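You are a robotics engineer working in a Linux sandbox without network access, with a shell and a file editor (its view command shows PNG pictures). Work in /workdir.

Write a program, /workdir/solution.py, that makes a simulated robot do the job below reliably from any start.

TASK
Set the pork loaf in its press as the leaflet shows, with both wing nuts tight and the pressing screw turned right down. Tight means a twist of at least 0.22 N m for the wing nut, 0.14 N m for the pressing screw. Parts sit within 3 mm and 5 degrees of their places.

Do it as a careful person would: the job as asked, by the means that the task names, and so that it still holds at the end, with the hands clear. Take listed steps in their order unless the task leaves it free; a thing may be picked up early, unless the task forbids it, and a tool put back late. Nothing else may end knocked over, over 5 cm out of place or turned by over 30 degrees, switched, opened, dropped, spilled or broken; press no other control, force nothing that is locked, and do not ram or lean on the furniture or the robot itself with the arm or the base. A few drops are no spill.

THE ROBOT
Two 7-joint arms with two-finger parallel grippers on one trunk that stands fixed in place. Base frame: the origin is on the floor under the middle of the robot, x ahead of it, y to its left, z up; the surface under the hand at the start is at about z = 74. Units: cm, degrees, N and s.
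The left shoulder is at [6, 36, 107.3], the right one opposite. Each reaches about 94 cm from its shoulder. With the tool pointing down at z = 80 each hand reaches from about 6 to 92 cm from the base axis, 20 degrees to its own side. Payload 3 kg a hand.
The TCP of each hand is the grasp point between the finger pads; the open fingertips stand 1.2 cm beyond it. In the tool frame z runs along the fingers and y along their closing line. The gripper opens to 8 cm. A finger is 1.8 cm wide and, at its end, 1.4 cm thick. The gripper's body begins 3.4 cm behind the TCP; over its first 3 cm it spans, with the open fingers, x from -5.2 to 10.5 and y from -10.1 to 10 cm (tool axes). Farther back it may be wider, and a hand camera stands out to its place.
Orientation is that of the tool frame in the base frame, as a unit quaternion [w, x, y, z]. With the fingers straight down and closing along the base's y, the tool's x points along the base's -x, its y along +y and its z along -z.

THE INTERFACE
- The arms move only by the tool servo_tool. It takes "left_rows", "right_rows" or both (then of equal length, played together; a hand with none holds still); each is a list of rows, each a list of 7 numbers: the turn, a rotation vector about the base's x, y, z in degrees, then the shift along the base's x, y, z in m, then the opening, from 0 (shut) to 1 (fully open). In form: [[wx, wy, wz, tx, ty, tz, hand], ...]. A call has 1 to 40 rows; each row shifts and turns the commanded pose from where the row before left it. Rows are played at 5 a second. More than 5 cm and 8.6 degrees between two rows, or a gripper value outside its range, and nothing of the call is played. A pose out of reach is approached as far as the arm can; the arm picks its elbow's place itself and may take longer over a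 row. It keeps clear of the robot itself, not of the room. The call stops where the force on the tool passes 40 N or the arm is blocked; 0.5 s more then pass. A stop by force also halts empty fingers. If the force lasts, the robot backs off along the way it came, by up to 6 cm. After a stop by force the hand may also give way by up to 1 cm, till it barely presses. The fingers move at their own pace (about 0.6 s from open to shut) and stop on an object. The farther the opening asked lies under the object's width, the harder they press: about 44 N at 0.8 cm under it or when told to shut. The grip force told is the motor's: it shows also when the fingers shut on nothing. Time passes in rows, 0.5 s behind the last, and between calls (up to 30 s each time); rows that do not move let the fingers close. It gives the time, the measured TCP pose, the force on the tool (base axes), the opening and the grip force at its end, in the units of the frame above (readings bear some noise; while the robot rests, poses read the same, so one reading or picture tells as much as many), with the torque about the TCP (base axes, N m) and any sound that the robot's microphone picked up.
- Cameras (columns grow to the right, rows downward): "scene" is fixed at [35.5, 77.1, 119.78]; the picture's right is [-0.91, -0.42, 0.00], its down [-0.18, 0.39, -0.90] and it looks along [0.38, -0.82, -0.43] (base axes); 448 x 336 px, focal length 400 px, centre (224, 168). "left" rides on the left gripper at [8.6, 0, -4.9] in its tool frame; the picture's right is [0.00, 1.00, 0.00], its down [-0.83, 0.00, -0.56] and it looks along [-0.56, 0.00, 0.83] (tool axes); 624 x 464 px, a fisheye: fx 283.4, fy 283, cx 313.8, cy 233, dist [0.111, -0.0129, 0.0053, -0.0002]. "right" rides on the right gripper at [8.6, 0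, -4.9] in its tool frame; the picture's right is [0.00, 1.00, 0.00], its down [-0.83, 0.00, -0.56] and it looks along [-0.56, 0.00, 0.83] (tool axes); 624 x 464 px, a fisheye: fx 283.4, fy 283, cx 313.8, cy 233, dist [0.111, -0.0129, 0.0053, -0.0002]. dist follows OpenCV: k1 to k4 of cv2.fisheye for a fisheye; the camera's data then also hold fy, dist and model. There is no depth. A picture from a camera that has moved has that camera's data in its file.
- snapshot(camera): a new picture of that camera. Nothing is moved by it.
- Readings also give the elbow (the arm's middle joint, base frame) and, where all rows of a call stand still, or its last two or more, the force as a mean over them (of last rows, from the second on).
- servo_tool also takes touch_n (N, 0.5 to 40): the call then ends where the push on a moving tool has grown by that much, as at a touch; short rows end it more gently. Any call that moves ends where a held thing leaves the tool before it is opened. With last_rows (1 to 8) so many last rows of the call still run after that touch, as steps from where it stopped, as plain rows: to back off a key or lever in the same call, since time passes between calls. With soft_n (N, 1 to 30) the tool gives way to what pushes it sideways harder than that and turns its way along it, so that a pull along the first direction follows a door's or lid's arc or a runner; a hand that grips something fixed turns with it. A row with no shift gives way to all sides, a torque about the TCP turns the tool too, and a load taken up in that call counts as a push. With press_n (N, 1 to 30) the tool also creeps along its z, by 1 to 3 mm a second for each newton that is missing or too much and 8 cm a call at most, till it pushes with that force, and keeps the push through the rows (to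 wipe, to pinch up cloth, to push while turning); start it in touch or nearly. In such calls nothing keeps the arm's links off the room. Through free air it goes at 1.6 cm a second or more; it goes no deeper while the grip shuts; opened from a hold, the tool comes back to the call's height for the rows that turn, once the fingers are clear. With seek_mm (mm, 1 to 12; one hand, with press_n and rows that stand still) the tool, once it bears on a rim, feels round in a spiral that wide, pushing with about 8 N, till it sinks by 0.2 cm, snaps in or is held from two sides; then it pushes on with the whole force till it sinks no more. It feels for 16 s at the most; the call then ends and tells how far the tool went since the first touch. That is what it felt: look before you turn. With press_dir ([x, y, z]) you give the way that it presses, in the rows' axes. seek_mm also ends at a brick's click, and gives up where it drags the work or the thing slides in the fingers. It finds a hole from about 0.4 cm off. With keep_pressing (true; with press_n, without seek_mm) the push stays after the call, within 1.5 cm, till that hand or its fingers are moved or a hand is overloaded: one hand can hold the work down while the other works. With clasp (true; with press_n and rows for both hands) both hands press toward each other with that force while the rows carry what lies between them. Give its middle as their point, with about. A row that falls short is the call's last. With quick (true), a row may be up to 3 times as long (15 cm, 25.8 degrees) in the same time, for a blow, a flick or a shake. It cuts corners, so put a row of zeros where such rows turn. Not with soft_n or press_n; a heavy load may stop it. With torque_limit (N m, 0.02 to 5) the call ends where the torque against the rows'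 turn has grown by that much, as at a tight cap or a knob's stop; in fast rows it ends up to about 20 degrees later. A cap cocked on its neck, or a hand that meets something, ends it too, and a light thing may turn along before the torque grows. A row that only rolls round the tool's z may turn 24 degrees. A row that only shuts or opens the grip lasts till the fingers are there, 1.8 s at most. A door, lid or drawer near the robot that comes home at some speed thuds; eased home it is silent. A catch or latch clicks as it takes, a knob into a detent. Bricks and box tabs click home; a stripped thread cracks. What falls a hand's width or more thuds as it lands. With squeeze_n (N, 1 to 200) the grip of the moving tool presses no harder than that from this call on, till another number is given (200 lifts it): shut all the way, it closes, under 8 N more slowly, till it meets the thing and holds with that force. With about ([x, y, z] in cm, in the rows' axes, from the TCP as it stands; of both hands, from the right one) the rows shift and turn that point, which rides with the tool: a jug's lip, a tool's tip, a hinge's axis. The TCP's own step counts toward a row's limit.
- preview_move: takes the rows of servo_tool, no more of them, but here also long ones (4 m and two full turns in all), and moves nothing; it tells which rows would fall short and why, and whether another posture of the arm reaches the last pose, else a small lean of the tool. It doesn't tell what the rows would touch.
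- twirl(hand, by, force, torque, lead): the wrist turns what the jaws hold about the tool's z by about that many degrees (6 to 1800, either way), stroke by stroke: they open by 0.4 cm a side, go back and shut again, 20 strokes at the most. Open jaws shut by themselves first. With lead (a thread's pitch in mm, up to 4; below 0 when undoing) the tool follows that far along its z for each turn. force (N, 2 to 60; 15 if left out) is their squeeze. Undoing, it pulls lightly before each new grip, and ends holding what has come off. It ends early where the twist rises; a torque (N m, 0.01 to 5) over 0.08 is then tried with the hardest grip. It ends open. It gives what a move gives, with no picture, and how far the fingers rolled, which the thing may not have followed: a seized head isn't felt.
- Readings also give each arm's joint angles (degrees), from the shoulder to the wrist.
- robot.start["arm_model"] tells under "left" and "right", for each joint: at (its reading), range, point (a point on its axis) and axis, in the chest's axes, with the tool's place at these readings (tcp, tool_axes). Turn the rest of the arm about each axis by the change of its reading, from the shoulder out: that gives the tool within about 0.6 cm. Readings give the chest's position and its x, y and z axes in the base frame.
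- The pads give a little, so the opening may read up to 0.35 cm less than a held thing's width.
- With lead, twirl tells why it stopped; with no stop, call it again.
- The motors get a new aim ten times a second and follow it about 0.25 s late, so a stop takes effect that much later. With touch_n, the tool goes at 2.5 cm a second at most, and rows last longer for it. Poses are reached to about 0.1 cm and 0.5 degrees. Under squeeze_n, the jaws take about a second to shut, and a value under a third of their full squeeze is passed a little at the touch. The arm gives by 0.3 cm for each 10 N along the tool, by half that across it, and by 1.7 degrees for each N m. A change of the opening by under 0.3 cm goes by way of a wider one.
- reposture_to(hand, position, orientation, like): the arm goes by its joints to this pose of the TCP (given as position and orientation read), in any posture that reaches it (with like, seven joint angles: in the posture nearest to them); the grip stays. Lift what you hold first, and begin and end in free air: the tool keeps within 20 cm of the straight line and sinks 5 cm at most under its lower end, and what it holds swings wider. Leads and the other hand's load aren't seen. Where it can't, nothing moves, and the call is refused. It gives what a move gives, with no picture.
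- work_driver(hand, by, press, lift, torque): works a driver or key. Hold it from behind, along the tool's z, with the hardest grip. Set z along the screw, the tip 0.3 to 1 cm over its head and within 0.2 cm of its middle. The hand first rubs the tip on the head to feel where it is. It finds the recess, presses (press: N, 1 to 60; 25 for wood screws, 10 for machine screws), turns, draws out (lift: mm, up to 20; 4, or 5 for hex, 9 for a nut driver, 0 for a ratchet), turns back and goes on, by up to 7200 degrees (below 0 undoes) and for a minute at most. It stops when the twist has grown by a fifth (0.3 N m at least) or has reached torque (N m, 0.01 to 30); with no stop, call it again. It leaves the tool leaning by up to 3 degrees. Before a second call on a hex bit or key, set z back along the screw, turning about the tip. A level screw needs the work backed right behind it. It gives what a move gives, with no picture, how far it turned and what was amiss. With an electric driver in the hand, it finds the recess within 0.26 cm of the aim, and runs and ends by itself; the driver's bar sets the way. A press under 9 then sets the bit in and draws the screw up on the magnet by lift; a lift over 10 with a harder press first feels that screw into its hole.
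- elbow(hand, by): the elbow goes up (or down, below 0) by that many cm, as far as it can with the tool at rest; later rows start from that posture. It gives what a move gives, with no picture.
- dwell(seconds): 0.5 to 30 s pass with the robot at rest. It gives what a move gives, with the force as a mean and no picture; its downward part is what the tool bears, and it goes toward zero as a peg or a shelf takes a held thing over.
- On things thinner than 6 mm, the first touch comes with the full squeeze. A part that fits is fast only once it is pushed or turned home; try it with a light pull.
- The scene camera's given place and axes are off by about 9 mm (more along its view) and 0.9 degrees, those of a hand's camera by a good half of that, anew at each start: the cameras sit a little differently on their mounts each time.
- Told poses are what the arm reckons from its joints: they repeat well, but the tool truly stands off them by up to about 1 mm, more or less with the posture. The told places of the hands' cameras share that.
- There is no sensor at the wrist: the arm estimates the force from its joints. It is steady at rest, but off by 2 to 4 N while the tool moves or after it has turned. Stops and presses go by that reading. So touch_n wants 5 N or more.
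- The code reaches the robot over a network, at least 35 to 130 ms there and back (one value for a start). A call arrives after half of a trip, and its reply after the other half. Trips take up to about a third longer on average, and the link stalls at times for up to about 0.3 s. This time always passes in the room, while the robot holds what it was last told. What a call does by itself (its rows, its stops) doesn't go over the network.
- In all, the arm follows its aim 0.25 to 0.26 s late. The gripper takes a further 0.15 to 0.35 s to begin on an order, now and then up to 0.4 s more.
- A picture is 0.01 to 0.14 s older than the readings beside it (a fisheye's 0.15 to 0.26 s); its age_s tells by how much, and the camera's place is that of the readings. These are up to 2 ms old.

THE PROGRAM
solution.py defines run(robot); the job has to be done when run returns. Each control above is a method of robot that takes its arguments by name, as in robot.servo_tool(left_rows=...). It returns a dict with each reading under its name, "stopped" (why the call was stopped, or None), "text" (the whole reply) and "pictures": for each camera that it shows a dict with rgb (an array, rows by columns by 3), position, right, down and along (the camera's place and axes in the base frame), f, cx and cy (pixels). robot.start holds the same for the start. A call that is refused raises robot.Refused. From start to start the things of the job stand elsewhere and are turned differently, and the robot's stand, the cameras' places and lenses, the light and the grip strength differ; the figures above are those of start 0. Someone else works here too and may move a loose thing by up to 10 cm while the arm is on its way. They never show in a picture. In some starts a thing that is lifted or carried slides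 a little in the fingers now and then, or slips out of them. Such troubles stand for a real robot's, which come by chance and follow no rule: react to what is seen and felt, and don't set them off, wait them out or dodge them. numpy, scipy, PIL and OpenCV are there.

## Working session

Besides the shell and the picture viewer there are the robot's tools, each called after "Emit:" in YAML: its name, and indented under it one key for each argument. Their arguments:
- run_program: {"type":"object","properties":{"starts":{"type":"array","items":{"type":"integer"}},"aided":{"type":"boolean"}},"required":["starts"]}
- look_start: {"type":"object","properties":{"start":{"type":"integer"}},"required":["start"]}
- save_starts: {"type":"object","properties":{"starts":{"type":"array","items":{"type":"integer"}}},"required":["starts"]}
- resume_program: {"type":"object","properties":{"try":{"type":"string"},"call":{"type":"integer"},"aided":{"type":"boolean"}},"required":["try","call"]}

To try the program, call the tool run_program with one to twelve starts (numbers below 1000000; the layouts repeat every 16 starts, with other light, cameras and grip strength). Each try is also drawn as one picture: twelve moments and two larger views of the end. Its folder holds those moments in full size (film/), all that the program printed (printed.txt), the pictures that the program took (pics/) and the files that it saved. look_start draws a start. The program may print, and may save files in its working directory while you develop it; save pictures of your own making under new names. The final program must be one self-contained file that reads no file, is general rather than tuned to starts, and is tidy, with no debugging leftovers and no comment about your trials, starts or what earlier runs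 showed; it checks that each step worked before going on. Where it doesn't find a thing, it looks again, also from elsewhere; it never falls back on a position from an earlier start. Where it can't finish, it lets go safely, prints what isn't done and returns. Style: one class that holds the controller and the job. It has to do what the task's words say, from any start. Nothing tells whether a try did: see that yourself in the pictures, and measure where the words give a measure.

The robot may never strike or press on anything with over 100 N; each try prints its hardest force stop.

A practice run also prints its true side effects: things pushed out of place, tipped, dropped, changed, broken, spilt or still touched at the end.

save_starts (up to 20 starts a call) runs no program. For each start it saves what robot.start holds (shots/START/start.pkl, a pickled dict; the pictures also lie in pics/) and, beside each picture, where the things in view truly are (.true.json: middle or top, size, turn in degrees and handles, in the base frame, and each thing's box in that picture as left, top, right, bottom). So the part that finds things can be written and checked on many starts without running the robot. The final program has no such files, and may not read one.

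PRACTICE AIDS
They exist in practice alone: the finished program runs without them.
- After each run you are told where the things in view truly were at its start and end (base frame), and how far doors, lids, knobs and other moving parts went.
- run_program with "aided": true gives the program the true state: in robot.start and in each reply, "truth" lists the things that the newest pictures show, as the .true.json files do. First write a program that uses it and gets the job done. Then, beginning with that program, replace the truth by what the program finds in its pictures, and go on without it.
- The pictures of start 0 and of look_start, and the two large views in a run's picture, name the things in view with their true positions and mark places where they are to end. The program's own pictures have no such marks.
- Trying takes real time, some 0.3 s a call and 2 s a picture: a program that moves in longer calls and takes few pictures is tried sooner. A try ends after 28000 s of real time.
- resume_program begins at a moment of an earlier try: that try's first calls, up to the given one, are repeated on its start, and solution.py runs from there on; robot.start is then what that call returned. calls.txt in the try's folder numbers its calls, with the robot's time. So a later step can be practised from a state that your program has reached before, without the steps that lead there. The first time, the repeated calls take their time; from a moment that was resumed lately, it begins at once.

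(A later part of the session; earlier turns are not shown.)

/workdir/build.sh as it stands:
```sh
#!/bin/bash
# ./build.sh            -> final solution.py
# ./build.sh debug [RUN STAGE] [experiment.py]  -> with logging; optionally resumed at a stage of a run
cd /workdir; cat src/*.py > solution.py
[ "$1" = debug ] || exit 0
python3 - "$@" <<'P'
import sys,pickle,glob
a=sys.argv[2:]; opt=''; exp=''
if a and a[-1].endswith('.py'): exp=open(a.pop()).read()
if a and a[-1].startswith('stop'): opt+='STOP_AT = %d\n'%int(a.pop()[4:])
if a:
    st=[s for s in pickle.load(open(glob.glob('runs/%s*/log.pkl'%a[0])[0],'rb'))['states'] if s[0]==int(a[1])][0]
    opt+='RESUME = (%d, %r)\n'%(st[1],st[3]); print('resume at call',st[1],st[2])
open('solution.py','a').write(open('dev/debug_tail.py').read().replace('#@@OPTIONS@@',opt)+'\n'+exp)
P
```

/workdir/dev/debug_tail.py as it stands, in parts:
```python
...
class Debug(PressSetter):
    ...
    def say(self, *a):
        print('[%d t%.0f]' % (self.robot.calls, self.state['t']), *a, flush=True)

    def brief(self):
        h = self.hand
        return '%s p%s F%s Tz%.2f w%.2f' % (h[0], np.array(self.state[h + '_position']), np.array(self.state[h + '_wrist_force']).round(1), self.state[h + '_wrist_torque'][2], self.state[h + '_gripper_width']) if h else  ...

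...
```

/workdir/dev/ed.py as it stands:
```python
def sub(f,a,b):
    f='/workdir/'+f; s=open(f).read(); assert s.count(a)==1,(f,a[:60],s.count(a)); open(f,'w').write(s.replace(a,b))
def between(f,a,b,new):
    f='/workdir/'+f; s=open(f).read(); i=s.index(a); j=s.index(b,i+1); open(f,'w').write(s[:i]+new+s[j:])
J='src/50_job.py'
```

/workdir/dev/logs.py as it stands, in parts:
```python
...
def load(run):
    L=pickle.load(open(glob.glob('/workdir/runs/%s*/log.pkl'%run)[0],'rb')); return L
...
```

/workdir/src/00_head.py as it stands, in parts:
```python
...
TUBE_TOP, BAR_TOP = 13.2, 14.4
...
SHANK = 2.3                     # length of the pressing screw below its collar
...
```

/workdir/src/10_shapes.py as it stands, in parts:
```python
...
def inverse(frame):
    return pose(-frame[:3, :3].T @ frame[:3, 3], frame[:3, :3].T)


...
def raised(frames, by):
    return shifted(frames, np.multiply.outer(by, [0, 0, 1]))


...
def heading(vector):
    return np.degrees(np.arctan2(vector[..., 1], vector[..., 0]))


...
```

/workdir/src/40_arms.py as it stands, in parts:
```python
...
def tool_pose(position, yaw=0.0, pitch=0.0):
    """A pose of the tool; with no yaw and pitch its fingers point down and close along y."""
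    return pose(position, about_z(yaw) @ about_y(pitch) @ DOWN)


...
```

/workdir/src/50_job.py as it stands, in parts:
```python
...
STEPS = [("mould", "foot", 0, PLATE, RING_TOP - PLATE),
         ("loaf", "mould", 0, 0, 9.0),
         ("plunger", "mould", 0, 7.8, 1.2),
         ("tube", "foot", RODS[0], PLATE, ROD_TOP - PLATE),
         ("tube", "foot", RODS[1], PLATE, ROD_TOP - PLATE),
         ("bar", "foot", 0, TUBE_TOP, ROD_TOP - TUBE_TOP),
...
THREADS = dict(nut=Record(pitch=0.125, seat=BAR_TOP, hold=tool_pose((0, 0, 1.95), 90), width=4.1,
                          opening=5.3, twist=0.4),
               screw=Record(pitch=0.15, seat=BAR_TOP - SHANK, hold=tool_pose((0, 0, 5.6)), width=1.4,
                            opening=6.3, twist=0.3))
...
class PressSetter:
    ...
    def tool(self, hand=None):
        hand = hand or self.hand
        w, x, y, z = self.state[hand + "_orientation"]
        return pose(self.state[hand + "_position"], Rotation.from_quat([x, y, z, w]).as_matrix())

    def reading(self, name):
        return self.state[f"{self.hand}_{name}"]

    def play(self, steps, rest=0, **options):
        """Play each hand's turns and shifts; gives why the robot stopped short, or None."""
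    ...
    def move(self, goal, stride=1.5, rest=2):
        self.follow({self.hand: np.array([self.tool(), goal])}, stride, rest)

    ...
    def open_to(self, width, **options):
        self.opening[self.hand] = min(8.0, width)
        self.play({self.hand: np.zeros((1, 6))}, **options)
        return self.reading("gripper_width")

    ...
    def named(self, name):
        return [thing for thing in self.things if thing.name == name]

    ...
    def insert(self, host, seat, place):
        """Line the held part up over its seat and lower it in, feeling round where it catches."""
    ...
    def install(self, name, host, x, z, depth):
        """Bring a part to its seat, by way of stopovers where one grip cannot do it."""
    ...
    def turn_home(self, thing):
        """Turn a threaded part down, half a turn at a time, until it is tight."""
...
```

View /workdir/runs/016_start3/film.png

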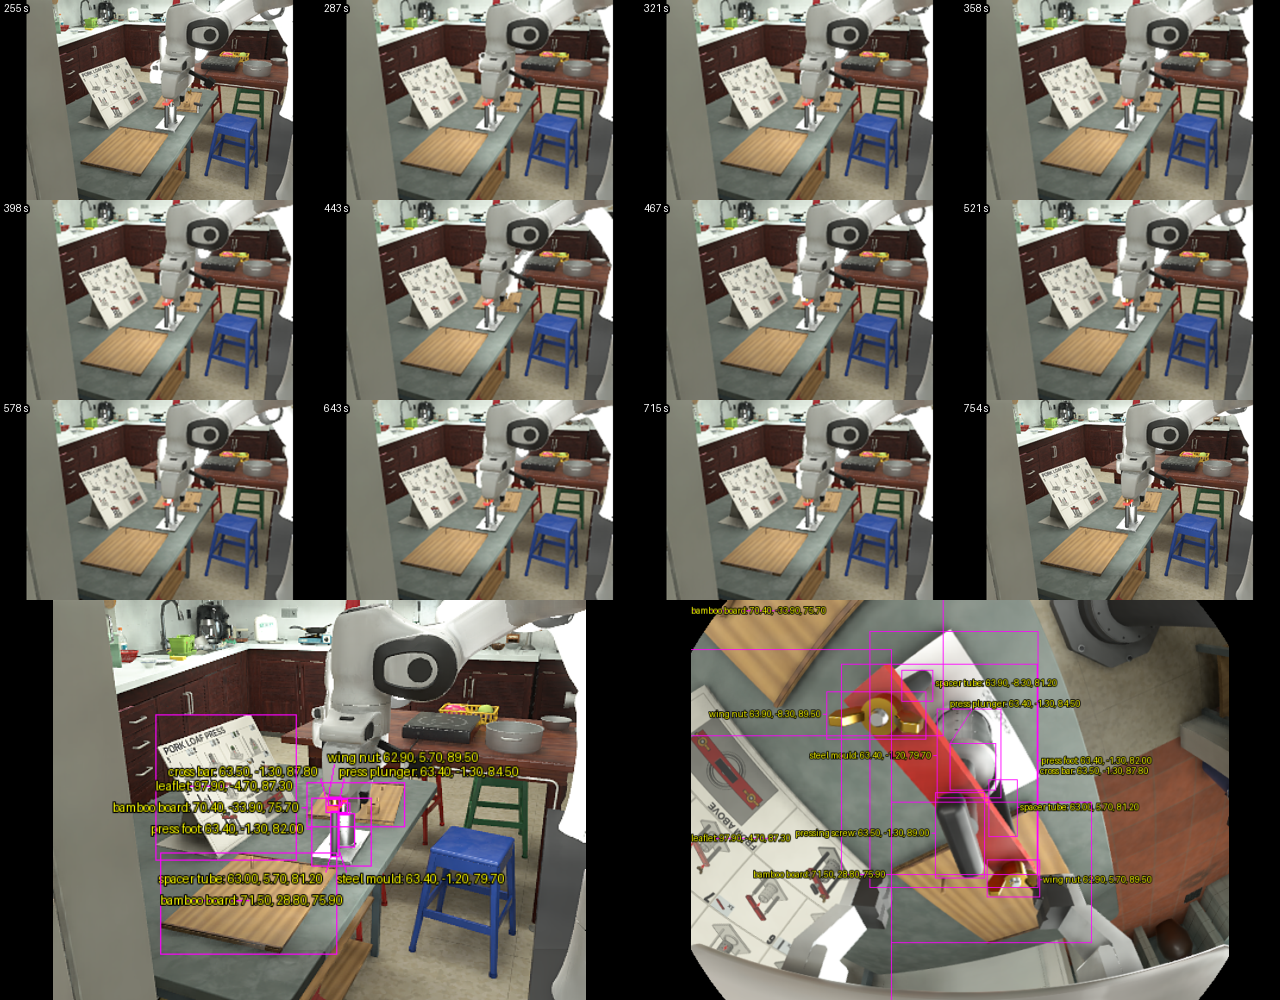

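```bash
cd /workdir
cat src/45_plans.py; python3 - <<'P'
import pickle
for s in pickle.load(open('runs/016_start3/log.pkl','rb'))['states']: print(s[:3])
P
```

```text
# ---------------------------------------------------------------- choosing grips and places

# Where each part is gripped: yaw of the jaws, x and height of the point, width there, how much
# higher the hand may stay to keep off what is below, and a price.
GRIP_POINTS = dict(
    mould=[(0, 0, 7.3, 5.76, 0, 0), (0, 0, 8.2, 5.76, 0, 0.6), (0, 0, 5.5, 5.76, 0, 1)],
    loaf=[(0, 0, z, 4.84, 0, price) for z, price in ((4.5, 0), (6, 0), (7, 0.3), (7.4, 2))],
    plunger=[(0, 0, 2.75, 1.8, 0.2, 0), (0, 0, 2.1, 1.8, 0.6, 1)],
    tube=[(0, 0, z, 1.78, 0.8, price) for z, price in ((11, 0), (11.7, 1), (8, 1))],
    bar=[(0, x, 1.4, 2.8, 0.4, 0.9 * abs(x)) for x in (0, -2, 2, -4, 4, -6, 6)],
    nut=[(90, 0, 1.85, 4.15, 0.7, 0), (0, 0, 1.4, 1.8, 0.45, 2)],
    screw=[(0, 0, 5.2, 1.4, 0.3, 0), (90, 0, 5.3, 5.2, 0.85, 1), (0, 0, 3.3, 1.8, 0.8, 2)])
# How far above its seat a part may be let go, to slide the rest of the way.
SLIDE = dict(mould=0, loaf=3.5, plunger=0.9, tube=1.0, bar=0, nut=0, screw=0)
# How each part can be put down on the way, with the number of spots to try for that.
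UPRIGHT = [(np.eye(3), 6)]
LYING = [(rotation, 2) for rotation in rests((90, 180, 45))]
FLAT = [(rotation, 3) for rotation in rests((0, 180, 45))]
STOPOVERS = dict(mould=UPRIGHT + LYING, loaf=UPRIGHT + LYING, tube=UPRIGHT + LYING, plunger=UPRIGHT,
                 bar=FLAT, nut=FLAT, screw=[(rotation, 2) for rotation in rests((97, 360, 45))])


def spun(frame, step):
    """The frame turned about its own z by each multiple of the step."""
    return np.array([frame @ pose(rotation=about_z(yaw)) for yaw in range(0, 360, step)])


def screwed(frame, angle, pitch):
    """The frame after it is done up by an angle on a right-handed thread."""
    return frame @ pose((0, 0, -pitch * angle / 360), about_z(-angle))


def twins(name, frame):
    """The poses in which a part looks the same as in this one."""
    frames = spun(frame, 10 if name in ("mould", "loaf", "plunger", "tube") else 180)
    if name in ("mould", "loaf", "tube", "bar"):
        flip = pose(2 * kinds()[name].body.middle, about_x(180))
        frames = np.concatenate([frames, frames @ flip])
    return frames


@functools.cache
def grips(name):
    """The ways to hold a part, cheapest first. A skew grip is good only for moving it aside."""
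    body, ways = kinds()[name].body, []
    near_palm = palm_points()[palm_points()[:, 2] > -6.5]
    skews = (0, -11, 11, -21, 21) if name == "bar" else (0,)
    pitches = range(-30, 31, 10) if name == "bar" else range(-130, 131, 10)
    for (yaw, x, z, width, spare, price), pitch, skew, play in itertools.product(
            GRIP_POINTS[name], pitches, skews, (1.5, 0.8)):
        tool = tool_pose((x, 0, z), yaw, pitch) @ pose(rotation=about_x(skew))
        opening = round(width + play + abs(skew) / 50, 1)
        if (gap_to(body, carried(tool, finger_points(opening))).min() > 0.2
                and gap_to(body, carried(tool, near_palm)).min() > 0.3):
            price += abs(skew) / 4 + min(1, abs(pitch) / 50) + 2 * (1.5 - play)
            ways.append(Record(tool=tool, width=width, opening=opening, skew=skew, spare=spare,
                               price=price))
    return sorted(ways, key=lambda way: way.price)


def best_pick(maps, hand, name, frame, grip):
    """The cheapest tool pose that takes the part with this grip, and its cost."""
    tools = twins(name, frame) @ grip.tool
    tools = tools[posture(hand, tools).usable & posture(hand, raised(tools, 5)).usable]
    if not len(tools):
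        return None, np.inf
    rise = (0.2 - headroom(maps.widened[1], tools, finger_points(grip.opening))).clip(0, grip.spare)
    tools = raised(tools, rise)
    costs = strain(hand, tools) + 3 * rise + crowding(maps, hand, tools, grip.opening)
    return tools[costs.argmin()], costs.min()


def best_place(maps, hand, place, tool_in_part, width):
    """The cheapest of a place's poses for a part held so, with how far above it to let go."""
    tools = place.frames @ tool_in_part
    hovering = raised(tools, place.depth + 1.5)
    usable = posture(hand, tools).usable & posture(hand, hovering).usable
    frames, tools, hovering = place.frames[usable], tools[usable], hovering[usable]
    if not len(tools):
        return Record(cost=np.inf)
    opening = min(8.0, round(width + 1.0, 1))
    rise = np.maximum(0.3 - headroom(maps.widened[0], tools, finger_points(opening)),
                      0.4 - headroom(maps.widened[1], tools, palm_points())).clip(0, place.slide)
    costs = (np.maximum(strain(hand, tools), strain(hand, hovering)) + 0.3 * rise
             + crowding(maps, hand, raised(tools, rise), opening))
    best = costs.argmin()
    return Record(cost=costs[best], frame=frames[best], rise=rise[best], opening=opening)


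def best_carry(maps, name, frame, place, bound=np.inf):
    """The cheapest way for one hand to take a part from its pose to a place, or None."""
    best = None
    for (number, grip), hand in itertools.product(enumerate(grips(name)), HANDS):
        if grip.price < bound and not (grip.skew and place.final):
            if (number, hand) not in place.costs:
                place.costs[number, hand] = best_place(maps, hand, place, grip.tool, grip.width).cost
            cost = grip.price + place.costs[number, hand] + place.spent.get((number, hand), 0)
            tool, more = best_pick(maps, hand, name, frame, grip) if cost < bound else (None, 0)
            if cost + more < bound:
                bound = cost + more
                best = Record(cost=bound, hand=hand, grip=grip, tool=tool, place=place,
                              key=(number, hand))
    return best


def make_place(frames, depth=0.0, slide=0.0, final=False):
    """Equally good poses for a part, how deep it goes in there, and how far it may slide in."""
    return Record(frames=frames, depth=depth, slide=slide, final=final, costs={}, spent={})


def stopovers(maps, inside, name):
    """Roomy level places, best within both arms' reach, where a part can be gripped anew."""
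    kind, places, found = kinds()[name], grid(0.5), []
    heights = maps.widened[0][cells_of(places, 0.2)]
    level = ndimage.maximum_filter(heights, 3) - ndimage.minimum_filter(heights, 3) < 0.1
    level &= (inside > 0.5) & (heights < heights.min() + BOARD + 0.3)
    room = np.pad(0.5 * ndimage.distance_transform_edt(level), 30)
    farthest = np.hypot(places[..., 0] - SHOULDER[0], abs(places[..., 1]) + SHOULDER[1])
    for rotation, count in STOPOVERS[name]:
        cover = carried(resting(kind, rotation, (0, 0, 0)), kind.body.points)[:, :2]
        margin = np.min([room[x:x + len(level), y:y + level.shape[1]]
                         for x, y in np.unique((cover * 2).round().astype(int) + 30, axis=0)], 0)
        merit = np.where(margin > 0.9, np.minimum(margin, 4) - 0.3 * (farthest - 74).clip(0), -99)
        for _ in range(count):
            cell = np.unravel_index(merit.argmax(), merit.shape)
            if merit[cell] > -99:
                frame = resting(kind, rotation, [*places[cell], heights[cell]])
                found.append(make_place(twins(name, frame), slide=1.0))
                merit[np.linalg.norm(places - places[cell], axis=-1) < 8] = -99
    return found


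def plan_carry(maps, inside, name, frame, place):
    """The next carry toward the place: straight there if that is easy enough, else to a stopover."""
    best = best_carry(maps, name, frame, place)
    bound = best.cost - STOPOVER_PRICE if best else np.inf
    for stop in stopovers(maps, inside, name) if bound > 1 else []:
        onward = best_carry(maps, name, stop.frames[0], place, bound)
        later = onward.cost if onward else 40 + 20 * (stop.frames[0][2, 2] < 0.5)
        first = best_carry(maps, name, frame, stop, bound - later) if later < bound else None
        if first:
            best, bound = first, first.cost + later
    return best


def shortfall(frames):
    """A cost for how far the press's rods and middle lie from where upright tools reach easily."""
    points = frames[:, None, :2, 3] + np.array([*RODS, 0])[:, None] * frames[:, None, :2, 0]
    far = np.array([np.linalg.norm(points - SHOULDER[:2] * [1, side], axis=-1) for side in (1, -1)])
    return (0.2 * (far - 75.5).clip(0, 12) ** 2).sum((0, 2)) + 100 * (far.min(0) - 77.5).clip(0).sum(1)


def slid(frame, moves):
    """The frame after each of these moves along x and y and about the vertical."""
    frames = shifted([frame] * len(moves), moves * [1, 1, 0])
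    frames[:, :3, :3] = spin(moves * [0, 0, 1]) @ frame[:3, :3]
    return frames


def pick_cost(maps, name, frame):
    """What the cheapest way to pick a part up costs."""
    best = 50.0
    for grip, hand in itertools.product(grips(name), HANDS):
        if grip.price < best:
            best = min(best, grip.price + best_pick(maps, hand, name, frame, grip)[1])
    return best


def plan_drag(maps_for, inside, foot, parts):
    """How to slide the foot, held by its ring, to where the arms work better; None if it may stay.

    maps_for(thing, frame) gives the obstacles without that thing and with the foot in that pose.
    """
    def burden(frame):
        return sum(pick_cost(maps_for(part, frame), part.name, part.frame) for part in near)

    near = [part for part in parts if abs(part.frame[1, 3] - foot.frame[1, 3]) < 22]
    around, maps, start = maps_for(foot, foot.frame), maps_for(None, foot.frame), foot.frame
    moves = np.mgrid[-20:5:1.0, -12:13:1.0, -80:81:10.0].reshape(3, -1).T
    costs = shortfall(slid(start, moves)) + np.linalg.norm(moves * [0.1, 0.1, 0.02], axis=1)
    plate = skin([box(9.5, 5, (0.2, 0.3))], 0.9)
    holds = np.array([tool_pose((0, 0, PLATE + FINGERTIP + 0.12), yaw, pitch)
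                      for yaw in range(0, 360, 6) for pitch in (0, -8, 8)])
    prices = [(price, hand, number) for hand in HANDS for number, price in enumerate(
        crowding(maps, hand, start @ holds, 8.0) + strain(hand, start @ holds)) if price < np.inf]
    best, bound, tried = None, shortfall(start[None])[0] + burden(start) - DRAG_PRICE, []
    for cost, move in zip(np.sort(costs), moves[np.argsort(costs)]):
        if cost > bound or len(tried) == 25:
            break
        path = slid(start, np.outer(np.linspace(0, 1, 9), move))
        if (any(np.linalg.norm((move - other) * [1, 1, 0.1]) < 2.5 for other in tried)
                or inside[cells_of(carried(path[-1], plate), 0.5)].min() < 0.5
                or headroom(around.widened[2], path[-1:], plate).min() < -0.05
                or headroom(around.widened[1], path[1:], plate).min() < -0.05):
            continue
        tried.append(move)
        for price, hand, number in sorted(prices)[:12]:
            tools = path @ holds[number]
            if (np.isfinite(crowding(around, hand, tools, 8.0)).all()
                    and abs(np.diff(posture(hand, tools).twist)).max() < 90):
                total = cost + burden(path[-1])
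                if total < bound:
                    best, bound = Record(hand=hand, move=move, hold=holds[number], price=price), total
                break
    return best
(1, 123, 'x')
(2, 139, 'x')
(3, 235, 'x')
(4, 249, 'x')
(5, 345, 'x')
(6, 360, 'x')
```

```bash
cd /workdir && python3 - <<'P'
import sys; sys.path.insert(0,'dev')
from ed import *
between(J,"THREADS = dict(","# Tool poses of the survey",'''THREADS = dict(nut=Record(pitch=0.125, seat=BAR_TOP, hold=tool_pose((0, 0, 1.75)), width=1.65,
                          opening=5.5, twist=0.4),
               screw=Record(pitch=0.15, seat=BAR_TOP - SHANK, hold=tool_pose((0, 0, 5.95)), width=1.45,
                            opening=6.5, twist=0.3))
''')
P
cat > dev/x_thread.py <<'P'
def EXPERIMENT(job):
    def T(): return job.reading('wrist_torque')[2]
    def yaw(): return heading(job.tool()[:3, 0])
    def J7(): return job.reading('joint angles')[6]
    def turn(deg, **o):
        y = yaw(); r = job.play({job.hand: np.array([[0, 0, deg, 0, 0, 0]])}, **o)
        print('TURN %.1f yaw %.1f' % (deg, yaw()), job.brief()[2:], 'STOP' if r else '', job.state.get('heard', ''))
    def ramp_to(limit, step, n):
        for i in range(n):
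            turn(step, rest=2)
            if -np.sign(step) * T() > limit or abs(J7() + 45) > 150: break
    def tighten(thing):
        turn(0, rest=3); ramp_to(0.5, -1, 25)
        print('-- open'); job.open_to(THREADS[thing.name].opening); turn(0, rest=3); job.open_to(0); turn(0, rest=3)
        print('-- loosen'); turn(20 if thing.name == 'nut' else 1, rest=2); turn(20 if thing.name == 'nut' else 1, rest=2); ramp_to(1.5, 2.5, 22)
        print('-- again'); turn(-20, rest=2); turn(-20 if thing.name == 'nut' else -1, rest=2); ramp_to(2.0, -2.5, 38)
        job.open_to(THREADS[thing.name].opening); turn(0, rest=3)
        thing.frame[:3, :3] = (job.tool() @ inverse(THREADS[thing.name].hold))[:3, :3]
        job.move(raised(job.tool(), 4))
    job.tighten = tighten
    job.check_seated = lambda *a: None
    job.turn_home([t for t in job.named('nut') if t.placed][0])
    thing = job.install(*STEPS[8]); job.say('installed', thing.frame[:3, 3])
    job.turn_home(thing)
P
./build.sh debug 016_start3 2 dev/x_thread.py
```

```text
resume at call 139 x
```

Emit:
resume_program:
  try: "016_start3"
  call: 139

```text
start 3: the program ran to its end; ended at 505 s after 152 calls; force stops 0; side effects: gio screw is still touched; picture: runs/017_start3/film.png
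truly, at the start (base frame, cm): press foot middle [63.6, -1.2, 82.0], turned -87.0 degrees; steel mould middle [79.9, 26.3, 79.3], turned -35.0 degrees; wrapped pork loaf middle [82.8, 40.5, 78.7], turned -155.0 degrees; press plunger middle [62.4, 33.6, 76.3], turned -147.0 degrees; cross bar middle [55.4, -33.8, 75.1], turned 126.0 degrees; spacer tube middle [66.2, 17.9, 80.8], turned -86.0 degrees; spacer tube middle [78.2, 18.7, 80.8], turned -86.0 degrees; wing nut middle [69.6, -34.1, 75.9], turned -154.0 degrees; wing nut middle [68.0, -47.7, 75.9], turned -102.0 degrees; pressing screw middle [54.7, -19.8, 77.0], turned 168.0 degrees; bamboo board middle [70.4, -33.9, 75.7], turned -80.0 degrees; bamboo board middle [71.5, 28.8, 75.9], turned -86.0 degrees
truly, at the end (base frame, cm): press foot middle [66.1, -1.2, 82.0], turned -109.0 degrees; steel mould middle [66.2, -1.2, 79.7], turned -44.0 degrees; press plunger middle [66.1, -1.2, 84.5], turned -168.0 degrees; cross bar middle [66.2, -1.3, 87.8], turned -109.0 degrees; spacer tube middle [68.4, 5.3, 81.2], turned -123.0 degrees; spacer tube middle [63.8, -7.9, 81.2], turned -122.0 degrees; wing nut middle [69.6, -34.1, 75.9], turned -154.0 degrees; wing nut middle [63.8, -7.8, 89.5], turned -100.0 degrees; pressing screw middle [63.4, -1.7, 94.4], turned -108.0 degrees; leaflet middle [97.9, -4.7, 87.3], turned -92.0 degrees; bamboo board middle [71.5, 28.8, 75.9], turned -86.0 degrees; bamboo board middle [70.4, -33.9, 75.7], turned -80.0 degrees
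90.05] F[0.1 5.1 1.4] Tz0.50 w1.75  
TURN -2.5 yaw -118.6 p[63.8  -8.07 90.05] F[0.1 5.1 1.4] Tz0.50 w1.75  
[275 t482]    play {} r p[63.78 -8.03 90.05] F[-2.1  3.4  0.7] Tz0.69 w1.75  
TURN -2.5 yaw -121.0 p[63.78 -8.03 90.05] F[-2.1  3.4  0.7] Tz0.69 w1.75  
[276 t483]    play {} r p[63.77 -8.   90.05] F[0.1 6.1 1.7] Tz0.52 w1.75  
TURN -2.5 yaw -123.2 p[63.77 -8.   90.05] F[0.1 6.1 1.7] Tz0.52 w1.75  
[277 t484]    play {} r p[63.77 -7.95 90.05] F[-2.6  5.3  1.8] Tz0.63 w1.75  
TURN -2.5 yaw -125.8 p[63.77 -7.95 90.05] F[-2.6  5.3  1.8] Tz0.63 w1.75  
[278 t485]    play {} r p[63.78 -7.96 90.07] F[-3.5  6.8  2.2] Tz0.53 w1.75  
TURN -2.5 yaw -128.6 p[63.78 -7.96 90.07] F[-3.5  6.8  2.2] Tz0.53 w1.75  
[279 t487]    play {} r p[63.76 -7.88 90.08] F[-0.7  9.5  1.1] Tz0.33 w1.73  
TURN -2.5 yaw -131.2 p[63.76 -7.88 90.08] F[-0.7  9.5  1.1] Tz0.33 w1.73  
[280 t488]    play {} r p[63.8  -7.84 90.08] F[ 0.6 11.5  0.8] Tz0.28 w1.73  
TURN -2.5 yaw -133.9 p[63.8  -7.84 90.08] F[ 0.6 11.5  0.8] Tz0.28 w1.73  
TURN 0.0 yaw -133.9 p[63.82 -7.82 90.07] F[2.  1.  0.6] Tz-0.19 w5.51  
[283 t492]  pick screw right cost 0.1 lean 0 grip [0.  0.  5.2] 1.4 skew 0 final True
      fit#1 v1 screw 0.68 d[ 0.11  0.07 -0.04] r[-0.1 -0.1  0.7]
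[287 t498]    play {'touch_n': 7.0} r p[ 54.85 -19.84  79.12] F[ 1.4 -0.3  0.3] Tz0.08 w2.90  
[288 t500]    play {} r p[ 54.85 -19.84  79.13] F[ 1.3 -0.3  0.7] Tz0.13 w1.64  
[289 t502]  picked r p[ 54.94 -19.83  83.19] F[-0.3 -1.9 -1.3] Tz-0.01 w1.64
      fit#2 v2 screw 0.69 d[-0.01  0.09 -0.08] r[ 1.1 -0.8 -0.4]
      fit#3 v2 screw 0.64 d[-0.11 -0.13  0.18] r[ 1.5 -0.5  0.7]
      fit#4 v2 bar 0.17 d[-0.2   0.09  0.01] r[-0.  -0.   0.1]
Traceback (most recent call last):
  File "solution.py", line 1836, in run
    (EXPERIMENT if 'EXPERIMENT' in globals() else Debug.run)(job)
    ~~~~~~~~~~~~~~~~~~~~~~~~~~~~~~~~~~~~~~~~~~~~~~~~~~~~~~~~^^^^^
  File "solution.py", line 1865, in EXPERIMENT
    thing = job.install(*STEPS[8]); job.say('installed', thing.frame[:3, 3])
  File "solution.py", line 1590, in install
    spot = self.insert(host, seat, place)
  File "solution.py", line 1517, in insert
    point, turn = self.aim(host, seat, depth)
                  ~~~~~~~~^^^^^^^^^^^^^^^^^^^
  File "solution.py", line 1799, in aim
    r = super().aim(host, seat, depth)
  File "solution.py", line 1508, in aim
    raise Trouble(f"the {host.name} is not seen where it was")
<run_path>.Trouble: the bar is not seen where it was

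[291 t505] end, cpu 1
```

```bash
cd /workdir && grep -v "fit#\|   play\|| 180 " runs/017_start3/printed.txt | sed 's/ r p/ p/g; s/ROLL//; s/p\[63\.[0-9 ]*/[/' | cut -c1-150 | head -100
```

```text
[144 t297]  [-8.23 90.84] F[4.  1.7 2.1] Tz0.15 w1.69 | -182 -181.6 J7 44 | p[64.02 -8.26 90.77] F[5.6 5.3 2.1] Tz-0.30 w1.69 
[149 t306]  [-8.3  90.79] F[2.6 1.5 0.1] Tz-0.04 w1.69 | -180 -180.1 J7 45 | p[63.93 -8.27 90.7 ] F[-2.   5.1  3.5] Tz-0.34 w1.69 
[154 t315]  p[64.03 -8.29 90.71] F[-1.6  2.2 -1.7] Tz-0.12 w1.69 | -181 -180.9 J7 46 | [-8.24 90.64] F[ 0.  -0.4  4.4] Tz-0.13 w1.69 
[159 t323]  [-8.28 90.67] F[1.6 1.2 0.7] Tz0.09 w1.69 | -179 -179.4 J7 46 | p[64.02 -8.32 90.62] F[5.9 2.7 4. ] Tz-0.19 w1.69 
[164 t332]  [-8.29 90.65] F[-0.5 -0.5 -0.1] Tz0.04 w1.69 | -179 -179.3 J7 44 | p[63.95 -8.28 90.59] F[3.1 2.4 2.9] Tz-0.25 w1.69 
[169 t340]  [-8.29 90.56] F[0.4 1.2 0.9] Tz-0.16 w1.69 | -180 -179.9 J7 45 | p[63.98 -8.31 90.45] F[3.3 0.1 4.8] Tz-0.08 w1.69 
[174 t349]  [-8.29 90.49] F[0.5 0.2 0.1] Tz-0.01 w1.69 | -180 -179.8 J7 44 | p[63.95 -8.29 90.43] F[ 2.3 -0.4  5.1] Tz-0.12 w1.69 
[179 t357]  [-8.3  90.33] F[ 0.8 -2.4  0.3] Tz0.20 w1.69 | -180 -180.2 J7 45 | p[63.96 -8.29 90.29] F[-1.4  1.8  2.1] Tz-0.27 w1.69 
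[184 t367]  [-8.3  90.31] F[-1.   2.3 -1.4] Tz-0.02 w1.69 | -180 -180.6 J7 46 | p[63.9  -8.29 90.25] F[3.9 3.4 4.5] Tz-0.34 w1.69 
[189 t375]  [-8.32 90.33] F[ 2.3 -2.8  1. ] Tz-0.12 w1.69 | -179 -179.5 J7 45 | p[63.94 -8.3  90.25] F[ 2.  -1.2  5.1] Tz-0.21 w1.69 
[194 t384]  [-8.27 90.19] F[-0.4 -3.9  0.4] Tz-0.01 w1.69 | -179 -179.8 J7 45 | p[64.01 -8.33 90.14] F[7.3 2.4 2.9] Tz-0.21 w1.69 
[199 t392]  p[64.05 -8.36 90.09] F[3.1 3.6 0.5] Tz0.10 w1.69 | -180 -180.1 J7 45 | [-8.28 90.03] F[-1.3  0.1  1.9] Tz-0.16 w1.69 
[204 t400]  [-8.31 90.06] F[ 1.3 -1.3 -0.3] Tz0.00 w1.69 | -180 -68.6 J7 -59 | p[63.94 -8.24 90.06] F[0.1 1.7 0.2] Tz0.02 w1.64 STOP
TURN 0.0 yaw -87.7 [-8.24 90.06] F[ 0.8  2.3 -0.2] Tz-0.08 w1.64  
TURN -1.0 yaw -88.4 [-8.25 90.06] F[0.6 0.9 0.1] Tz0.32 w1.64  
TURN -1.0 yaw -89.4 [-8.26 90.06] F[-0.4 -0.3  1.2] Tz0.21 w1.66  
TURN -1.0 yaw -90.2 [-8.27 90.06] F[1.  0.4 0.6] Tz0.11 w1.66  
TURN -1.0 yaw -91.1 [-8.27 90.06] F[1.5 1.9 0.5] Tz0.20 w1.67  
TURN -1.0 yaw -91.9 [-8.28 90.06] F[0.5 1.4 0.3] Tz0.42 w1.67  
TURN -1.0 yaw -93.1 [-8.28 90.06] F[0.8 1.2 0.1] Tz0.48 w1.69  
TURN -1.0 yaw -93.7 [-8.28 90.06] F[0.1 1.4 0.5] Tz0.68 w1.69  
-- open
TURN 0.0 yaw -94.9 [-8.29 90.05] F[0.5 1.2 0.6] Tz-0.20 w5.51  
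TURN 0.0 yaw -94.0 [-8.29 90.06] F[2.5 1.1 0.6] Tz0.27 w1.69  
-- loosen
TURN 20.0 yaw -75.3 [-8.29 90.06] F[-0.1  1.2 -1.4] Tz-0.26 w1.64  
TURN 20.0 yaw -55.0 [-8.27 90.07] F[-0.7  1.2 -0.2] Tz0.02 w1.69  
TURN 2.5 yaw -52.6 [-8.28 90.07] F[1.8 1.  0. ] Tz-0.18 w1.67  
TURN 2.5 yaw -50.1 [-8.27 90.07] F[0.5 1.2 0.9] Tz-0.05 w1.67  
TURN 2.5 yaw -47.3 [-8.26 90.07] F[0.  0.8 0.5] Tz0.08 w1.66  
TURN 2.5 yaw -45.0 [-8.26 90.07] F[1.2 0.9 0.4] Tz0.01 w1.64  
TURN 2.5 yaw -42.5 [-8.26 90.07] F[1.6 2.2 0. ] Tz-0.10 w1.62  
TURN 2.5 yaw -40.1 [-8.26 90.07] F[ 0.5  2.6 -0.1] Tz-0.11 w1.60  
TURN 2.5 yaw -37.7 [-8.27 90.07] F[-0.1  1.7 -0.4] Tz-0.16 w1.60  
TURN 2.5 yaw -35.6 [-8.27 90.07] F[-0.4  1.   0.1] Tz-0.27 w1.60  
TURN 2.5 yaw -33.2 [-8.27 90.07] F[-1.4  0.5  0.6] Tz-0.50 w1.60  
TURN 2.5 yaw -30.5 [-8.27 90.07] F[-0.4  2.6 -0.1] Tz-0.29 w1.62  
TURN 2.5 yaw -28.2 [-8.28 90.07] F[-1.8  0.3  1.1] Tz-0.28 w1.66  
TURN 2.5 yaw -25.9 [-8.29 90.07] F[-0.8  1.  -0.7] Tz-0.82 w1.67  
TURN 2.5 yaw -23.3 [-8.29 90.07] F[ 0.8  0.3 -1.1] Tz-0.63 w1.67  
TURN 2.5 yaw -20.9 [-8.29 90.07] F[-0.6 -0.1 -0.2] Tz-0.49 w1.67  
TURN 2.5 yaw -18.1 [-8.28 90.07] F[-0.2  0.5 -0.1] Tz-0.37 w1.67  
TURN 2.5 yaw -15.9 [-8.29 90.07] F[-0.2  1.6 -0.7] Tz-0.50 w1.67  
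TURN 2.5 yaw -13.1 [-8.29 90.07] F[-1.   2.4 -0.3] Tz-0.32 w1.67  
TURN 2.5 yaw -10.4 [-8.28 90.07] F[-0.2  0.9 -0.4] Tz-0.23 w1.67  
TURN 2.5 yaw -7.9 [-8.28 90.07] F[-0.3  1.   0.1] Tz-0.37 w1.67  
TURN 2.5 yaw -5.4 [-8.28 90.07] F[-0.9  1.3 -0.3] Tz-0.37 w1.67  
TURN 2.5 yaw -2.7 [-8.28 90.07] F[-0.8  0.9  0.6] Tz-0.16 w1.67  
TURN 2.5 yaw -0.3 [-8.28 90.07] F[-2.1  0.1  0.2] Tz-0.27 w1.67  
-- again
TURN -20.0 yaw -19.6 [-8.29 90.07] F[-2.2 -0.1  0.4] Tz-0.03 w1.60  
TURN -20.0 yaw -39.6 [-8.33 90.05] F[ 1.9  2.7 -0.3] Tz0.24 w1.69  
TURN -2.5 yaw -42.3 [-8.33 90.05] F[ 1.5  3.8 -1.1] Tz-0.02 w1.69  
TURN -2.5 yaw -44.6 [-8.33 90.05] F[-0.7  1.6 -0.6] Tz0.02 w1.69  
TURN -2.5 yaw -47.2 [-8.33 90.05] F[ 0.5  2.5 -0.9] Tz0.05 w1.69  
TURN -2.5 yaw -49.7 [-8.32 90.05] F[-2.7  1.5  0.2] Tz-0.02 w1.69  
TURN -2.5 yaw -52.3 [-8.33 90.05] F[ 0.   2.2 -0.3] Tz-0.06 w1.69  
TURN -2.5 yaw -55.0 [-8.33 90.05] F[ 0.1  2.  -1.1] Tz-0.10 w1.67  
TURN -2.5 yaw -57.6 [-8.32 90.05] F[ 0.8  1.4 -0.5] Tz-0.25 w1.67  
TURN -2.5 yaw -60.0 [-8.31 90.05] F[ 3.5  2.6 -0.8] Tz-0.08 w1.66  
TURN -2.5 yaw -62.8 [-8.34 90.05] F[-1.6  0.8  0.6] Tz-0.25 w1.62  
TURN -2.5 yaw -65.1 [-8.36 90.05] F[ 2.4  1.9 -1.4] Tz-0.29 w1.60  
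TURN -2.5 yaw -67.3 [-8.35 90.05] F[ 2.3 -1.2 -1.6] Tz-0.20 w1.60  
TURN -2.5 yaw -69.6 [-8.32 90.05] F[ 0.   0.  -1.5] Tz0.11 w1.60  
TURN -2.5 yaw -71.9 [-8.3  90.05] F[-1.5 -0.4  0.1] Tz0.16 w1.60  
TURN -2.5 yaw -74.5 [-8.32 90.05] F[-0.4  0.  -0.3] Tz0.17 w1.62  
TURN -2.5 yaw -76.8 [-8.31 90.05] F[ 1.5  1.5 -1.3] Tz0.16 w1.64  
TURN -2.5 yaw -79.3 [-8.31 90.05] F[-0.6 -0.3  0.7] Tz0.20 w1.66  
TURN -2.5 yaw -81.8 [-8.31 90.05] F[ 1.5  1.4 -1.1] Tz0.12 w1.66  
TURN -2.5 yaw -84.2 [-8.31 90.05] F[ 1.1  2.3 -0.7] Tz0.25 w1.67  
TURN -2.5 yaw -86.6 [-8.31 90.05] F[-1.2  1.9  0.2] Tz0.42 w1.67  
TURN -2.5 yaw -89.2 [-8.31 90.05] F[-1.2  1.7 -1. ] Tz0.43 w1.67  
TURN -2.5 yaw -91.5 [-8.31 90.05] F[ 0.7  0.6 -0.6] Tz0.23 w1.69  
TURN -2.5 yaw -93.7 [-8.31 90.05] F[-1.8  0.6  0.2] Tz0.70 w1.69  
TURN -2.5 yaw -96.3 [-8.32 90.05] F[-1.3  1.4 -0.2] Tz0.59 w1.69  
TURN -2.5 yaw -98.6 [-8.32 90.05] F[0.9 2.  0.3] Tz0.54 w1.71  
TURN -2.5 yaw -100.9 [-8.32 90.05] F[0.7 0.6 0.5] Tz0.66 w1.73  
TURN -2.5 yaw -103.4 [-8.31 90.05] F[-0.9  1.5  0.6] Tz0.75 w1.73  
TURN -2.5 yaw -105.9 [-8.31 90.05] F[0.4 0.2 0.8] Tz0.78 w1.75  
TURN -2.5 yaw -108.3 [-8.3  90.05] F[-3.3 -0.8  2.1] Tz0.91 w1.75  
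TURN -2.5 yaw -110.8 [-8.27 90.05] F[-2.1  1.2  0.4] Tz0.79 w1.75  
TURN -2.5 yaw -113.0 [-8.21 90.05] F[-2.2  0.5  1.9] Tz0.91 w1.76  
TURN -2.5 yaw -115.8 [-8.14 90.06] F[-2.4  0.   2. ] Tz0.83 w1.76  
TURN -2.5 yaw -118.6 [-8.07 90.05] F[0.1 5.1 1.4] Tz0.50 w1.75  
TURN -2.5 yaw -121.0 [-8.03 90.05] F[-2.1  3.4  0.7] Tz0.69 w1.75  
TURN -2.5 yaw -123.2 [-8.   90.05] F[0.1 6.1 1.7] Tz0.52 w1.75  
TURN -2.5 yaw -125.8 [-7.95 90.05] F[-2.6  5.3  1.8] Tz0.63 w1.75  
TURN -2.5 yaw -128.6 [-7.96 90.07] F[-3.5  6.8  2.2] Tz0.53 w1.75  
TURN -2.5 yaw -131.2 [-7.88 90.08] F[-0.7  9.5  1.1] Tz0.33 w1.73  
TURN -2.5 yaw -133.9 [-7.84 90.08] F[ 0.6 11.5  0.8] Tz0.28 w1.73  
TURN 0.0 yaw -133.9 [-7.82 90.07] F[2.  1.  0.6] Tz-0.19 w5.51  
[283 t492]  pick screw right cost 0.1 lean 0 grip [0.  0.  5.2] 1.4 skew 0 final True
[289 t502]  picked p[ 54.94 -19.83  83.19] F[-0.3 -1.9 -1.3] Tz-0.01 w1.64
Traceback (most recent call last):
  File "solution.py", line 1836, in run
    (EXPERIMENT if 'EXPERIMENT' in globals() else Debug.run)(job)
    ~~~~~~~~~~~~~~~~~~~~~~~~~~~~~~~~~~~~~~~~~~~~~~~~~~~~~~~~^^^^^
  File "solution.py", line 1865, in EXPERIMENT
    thing = job.install(*STEPS[8]); job.say('installed', thing.frame[:3, 3])
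  File "solution.py", line 1590, in install
```

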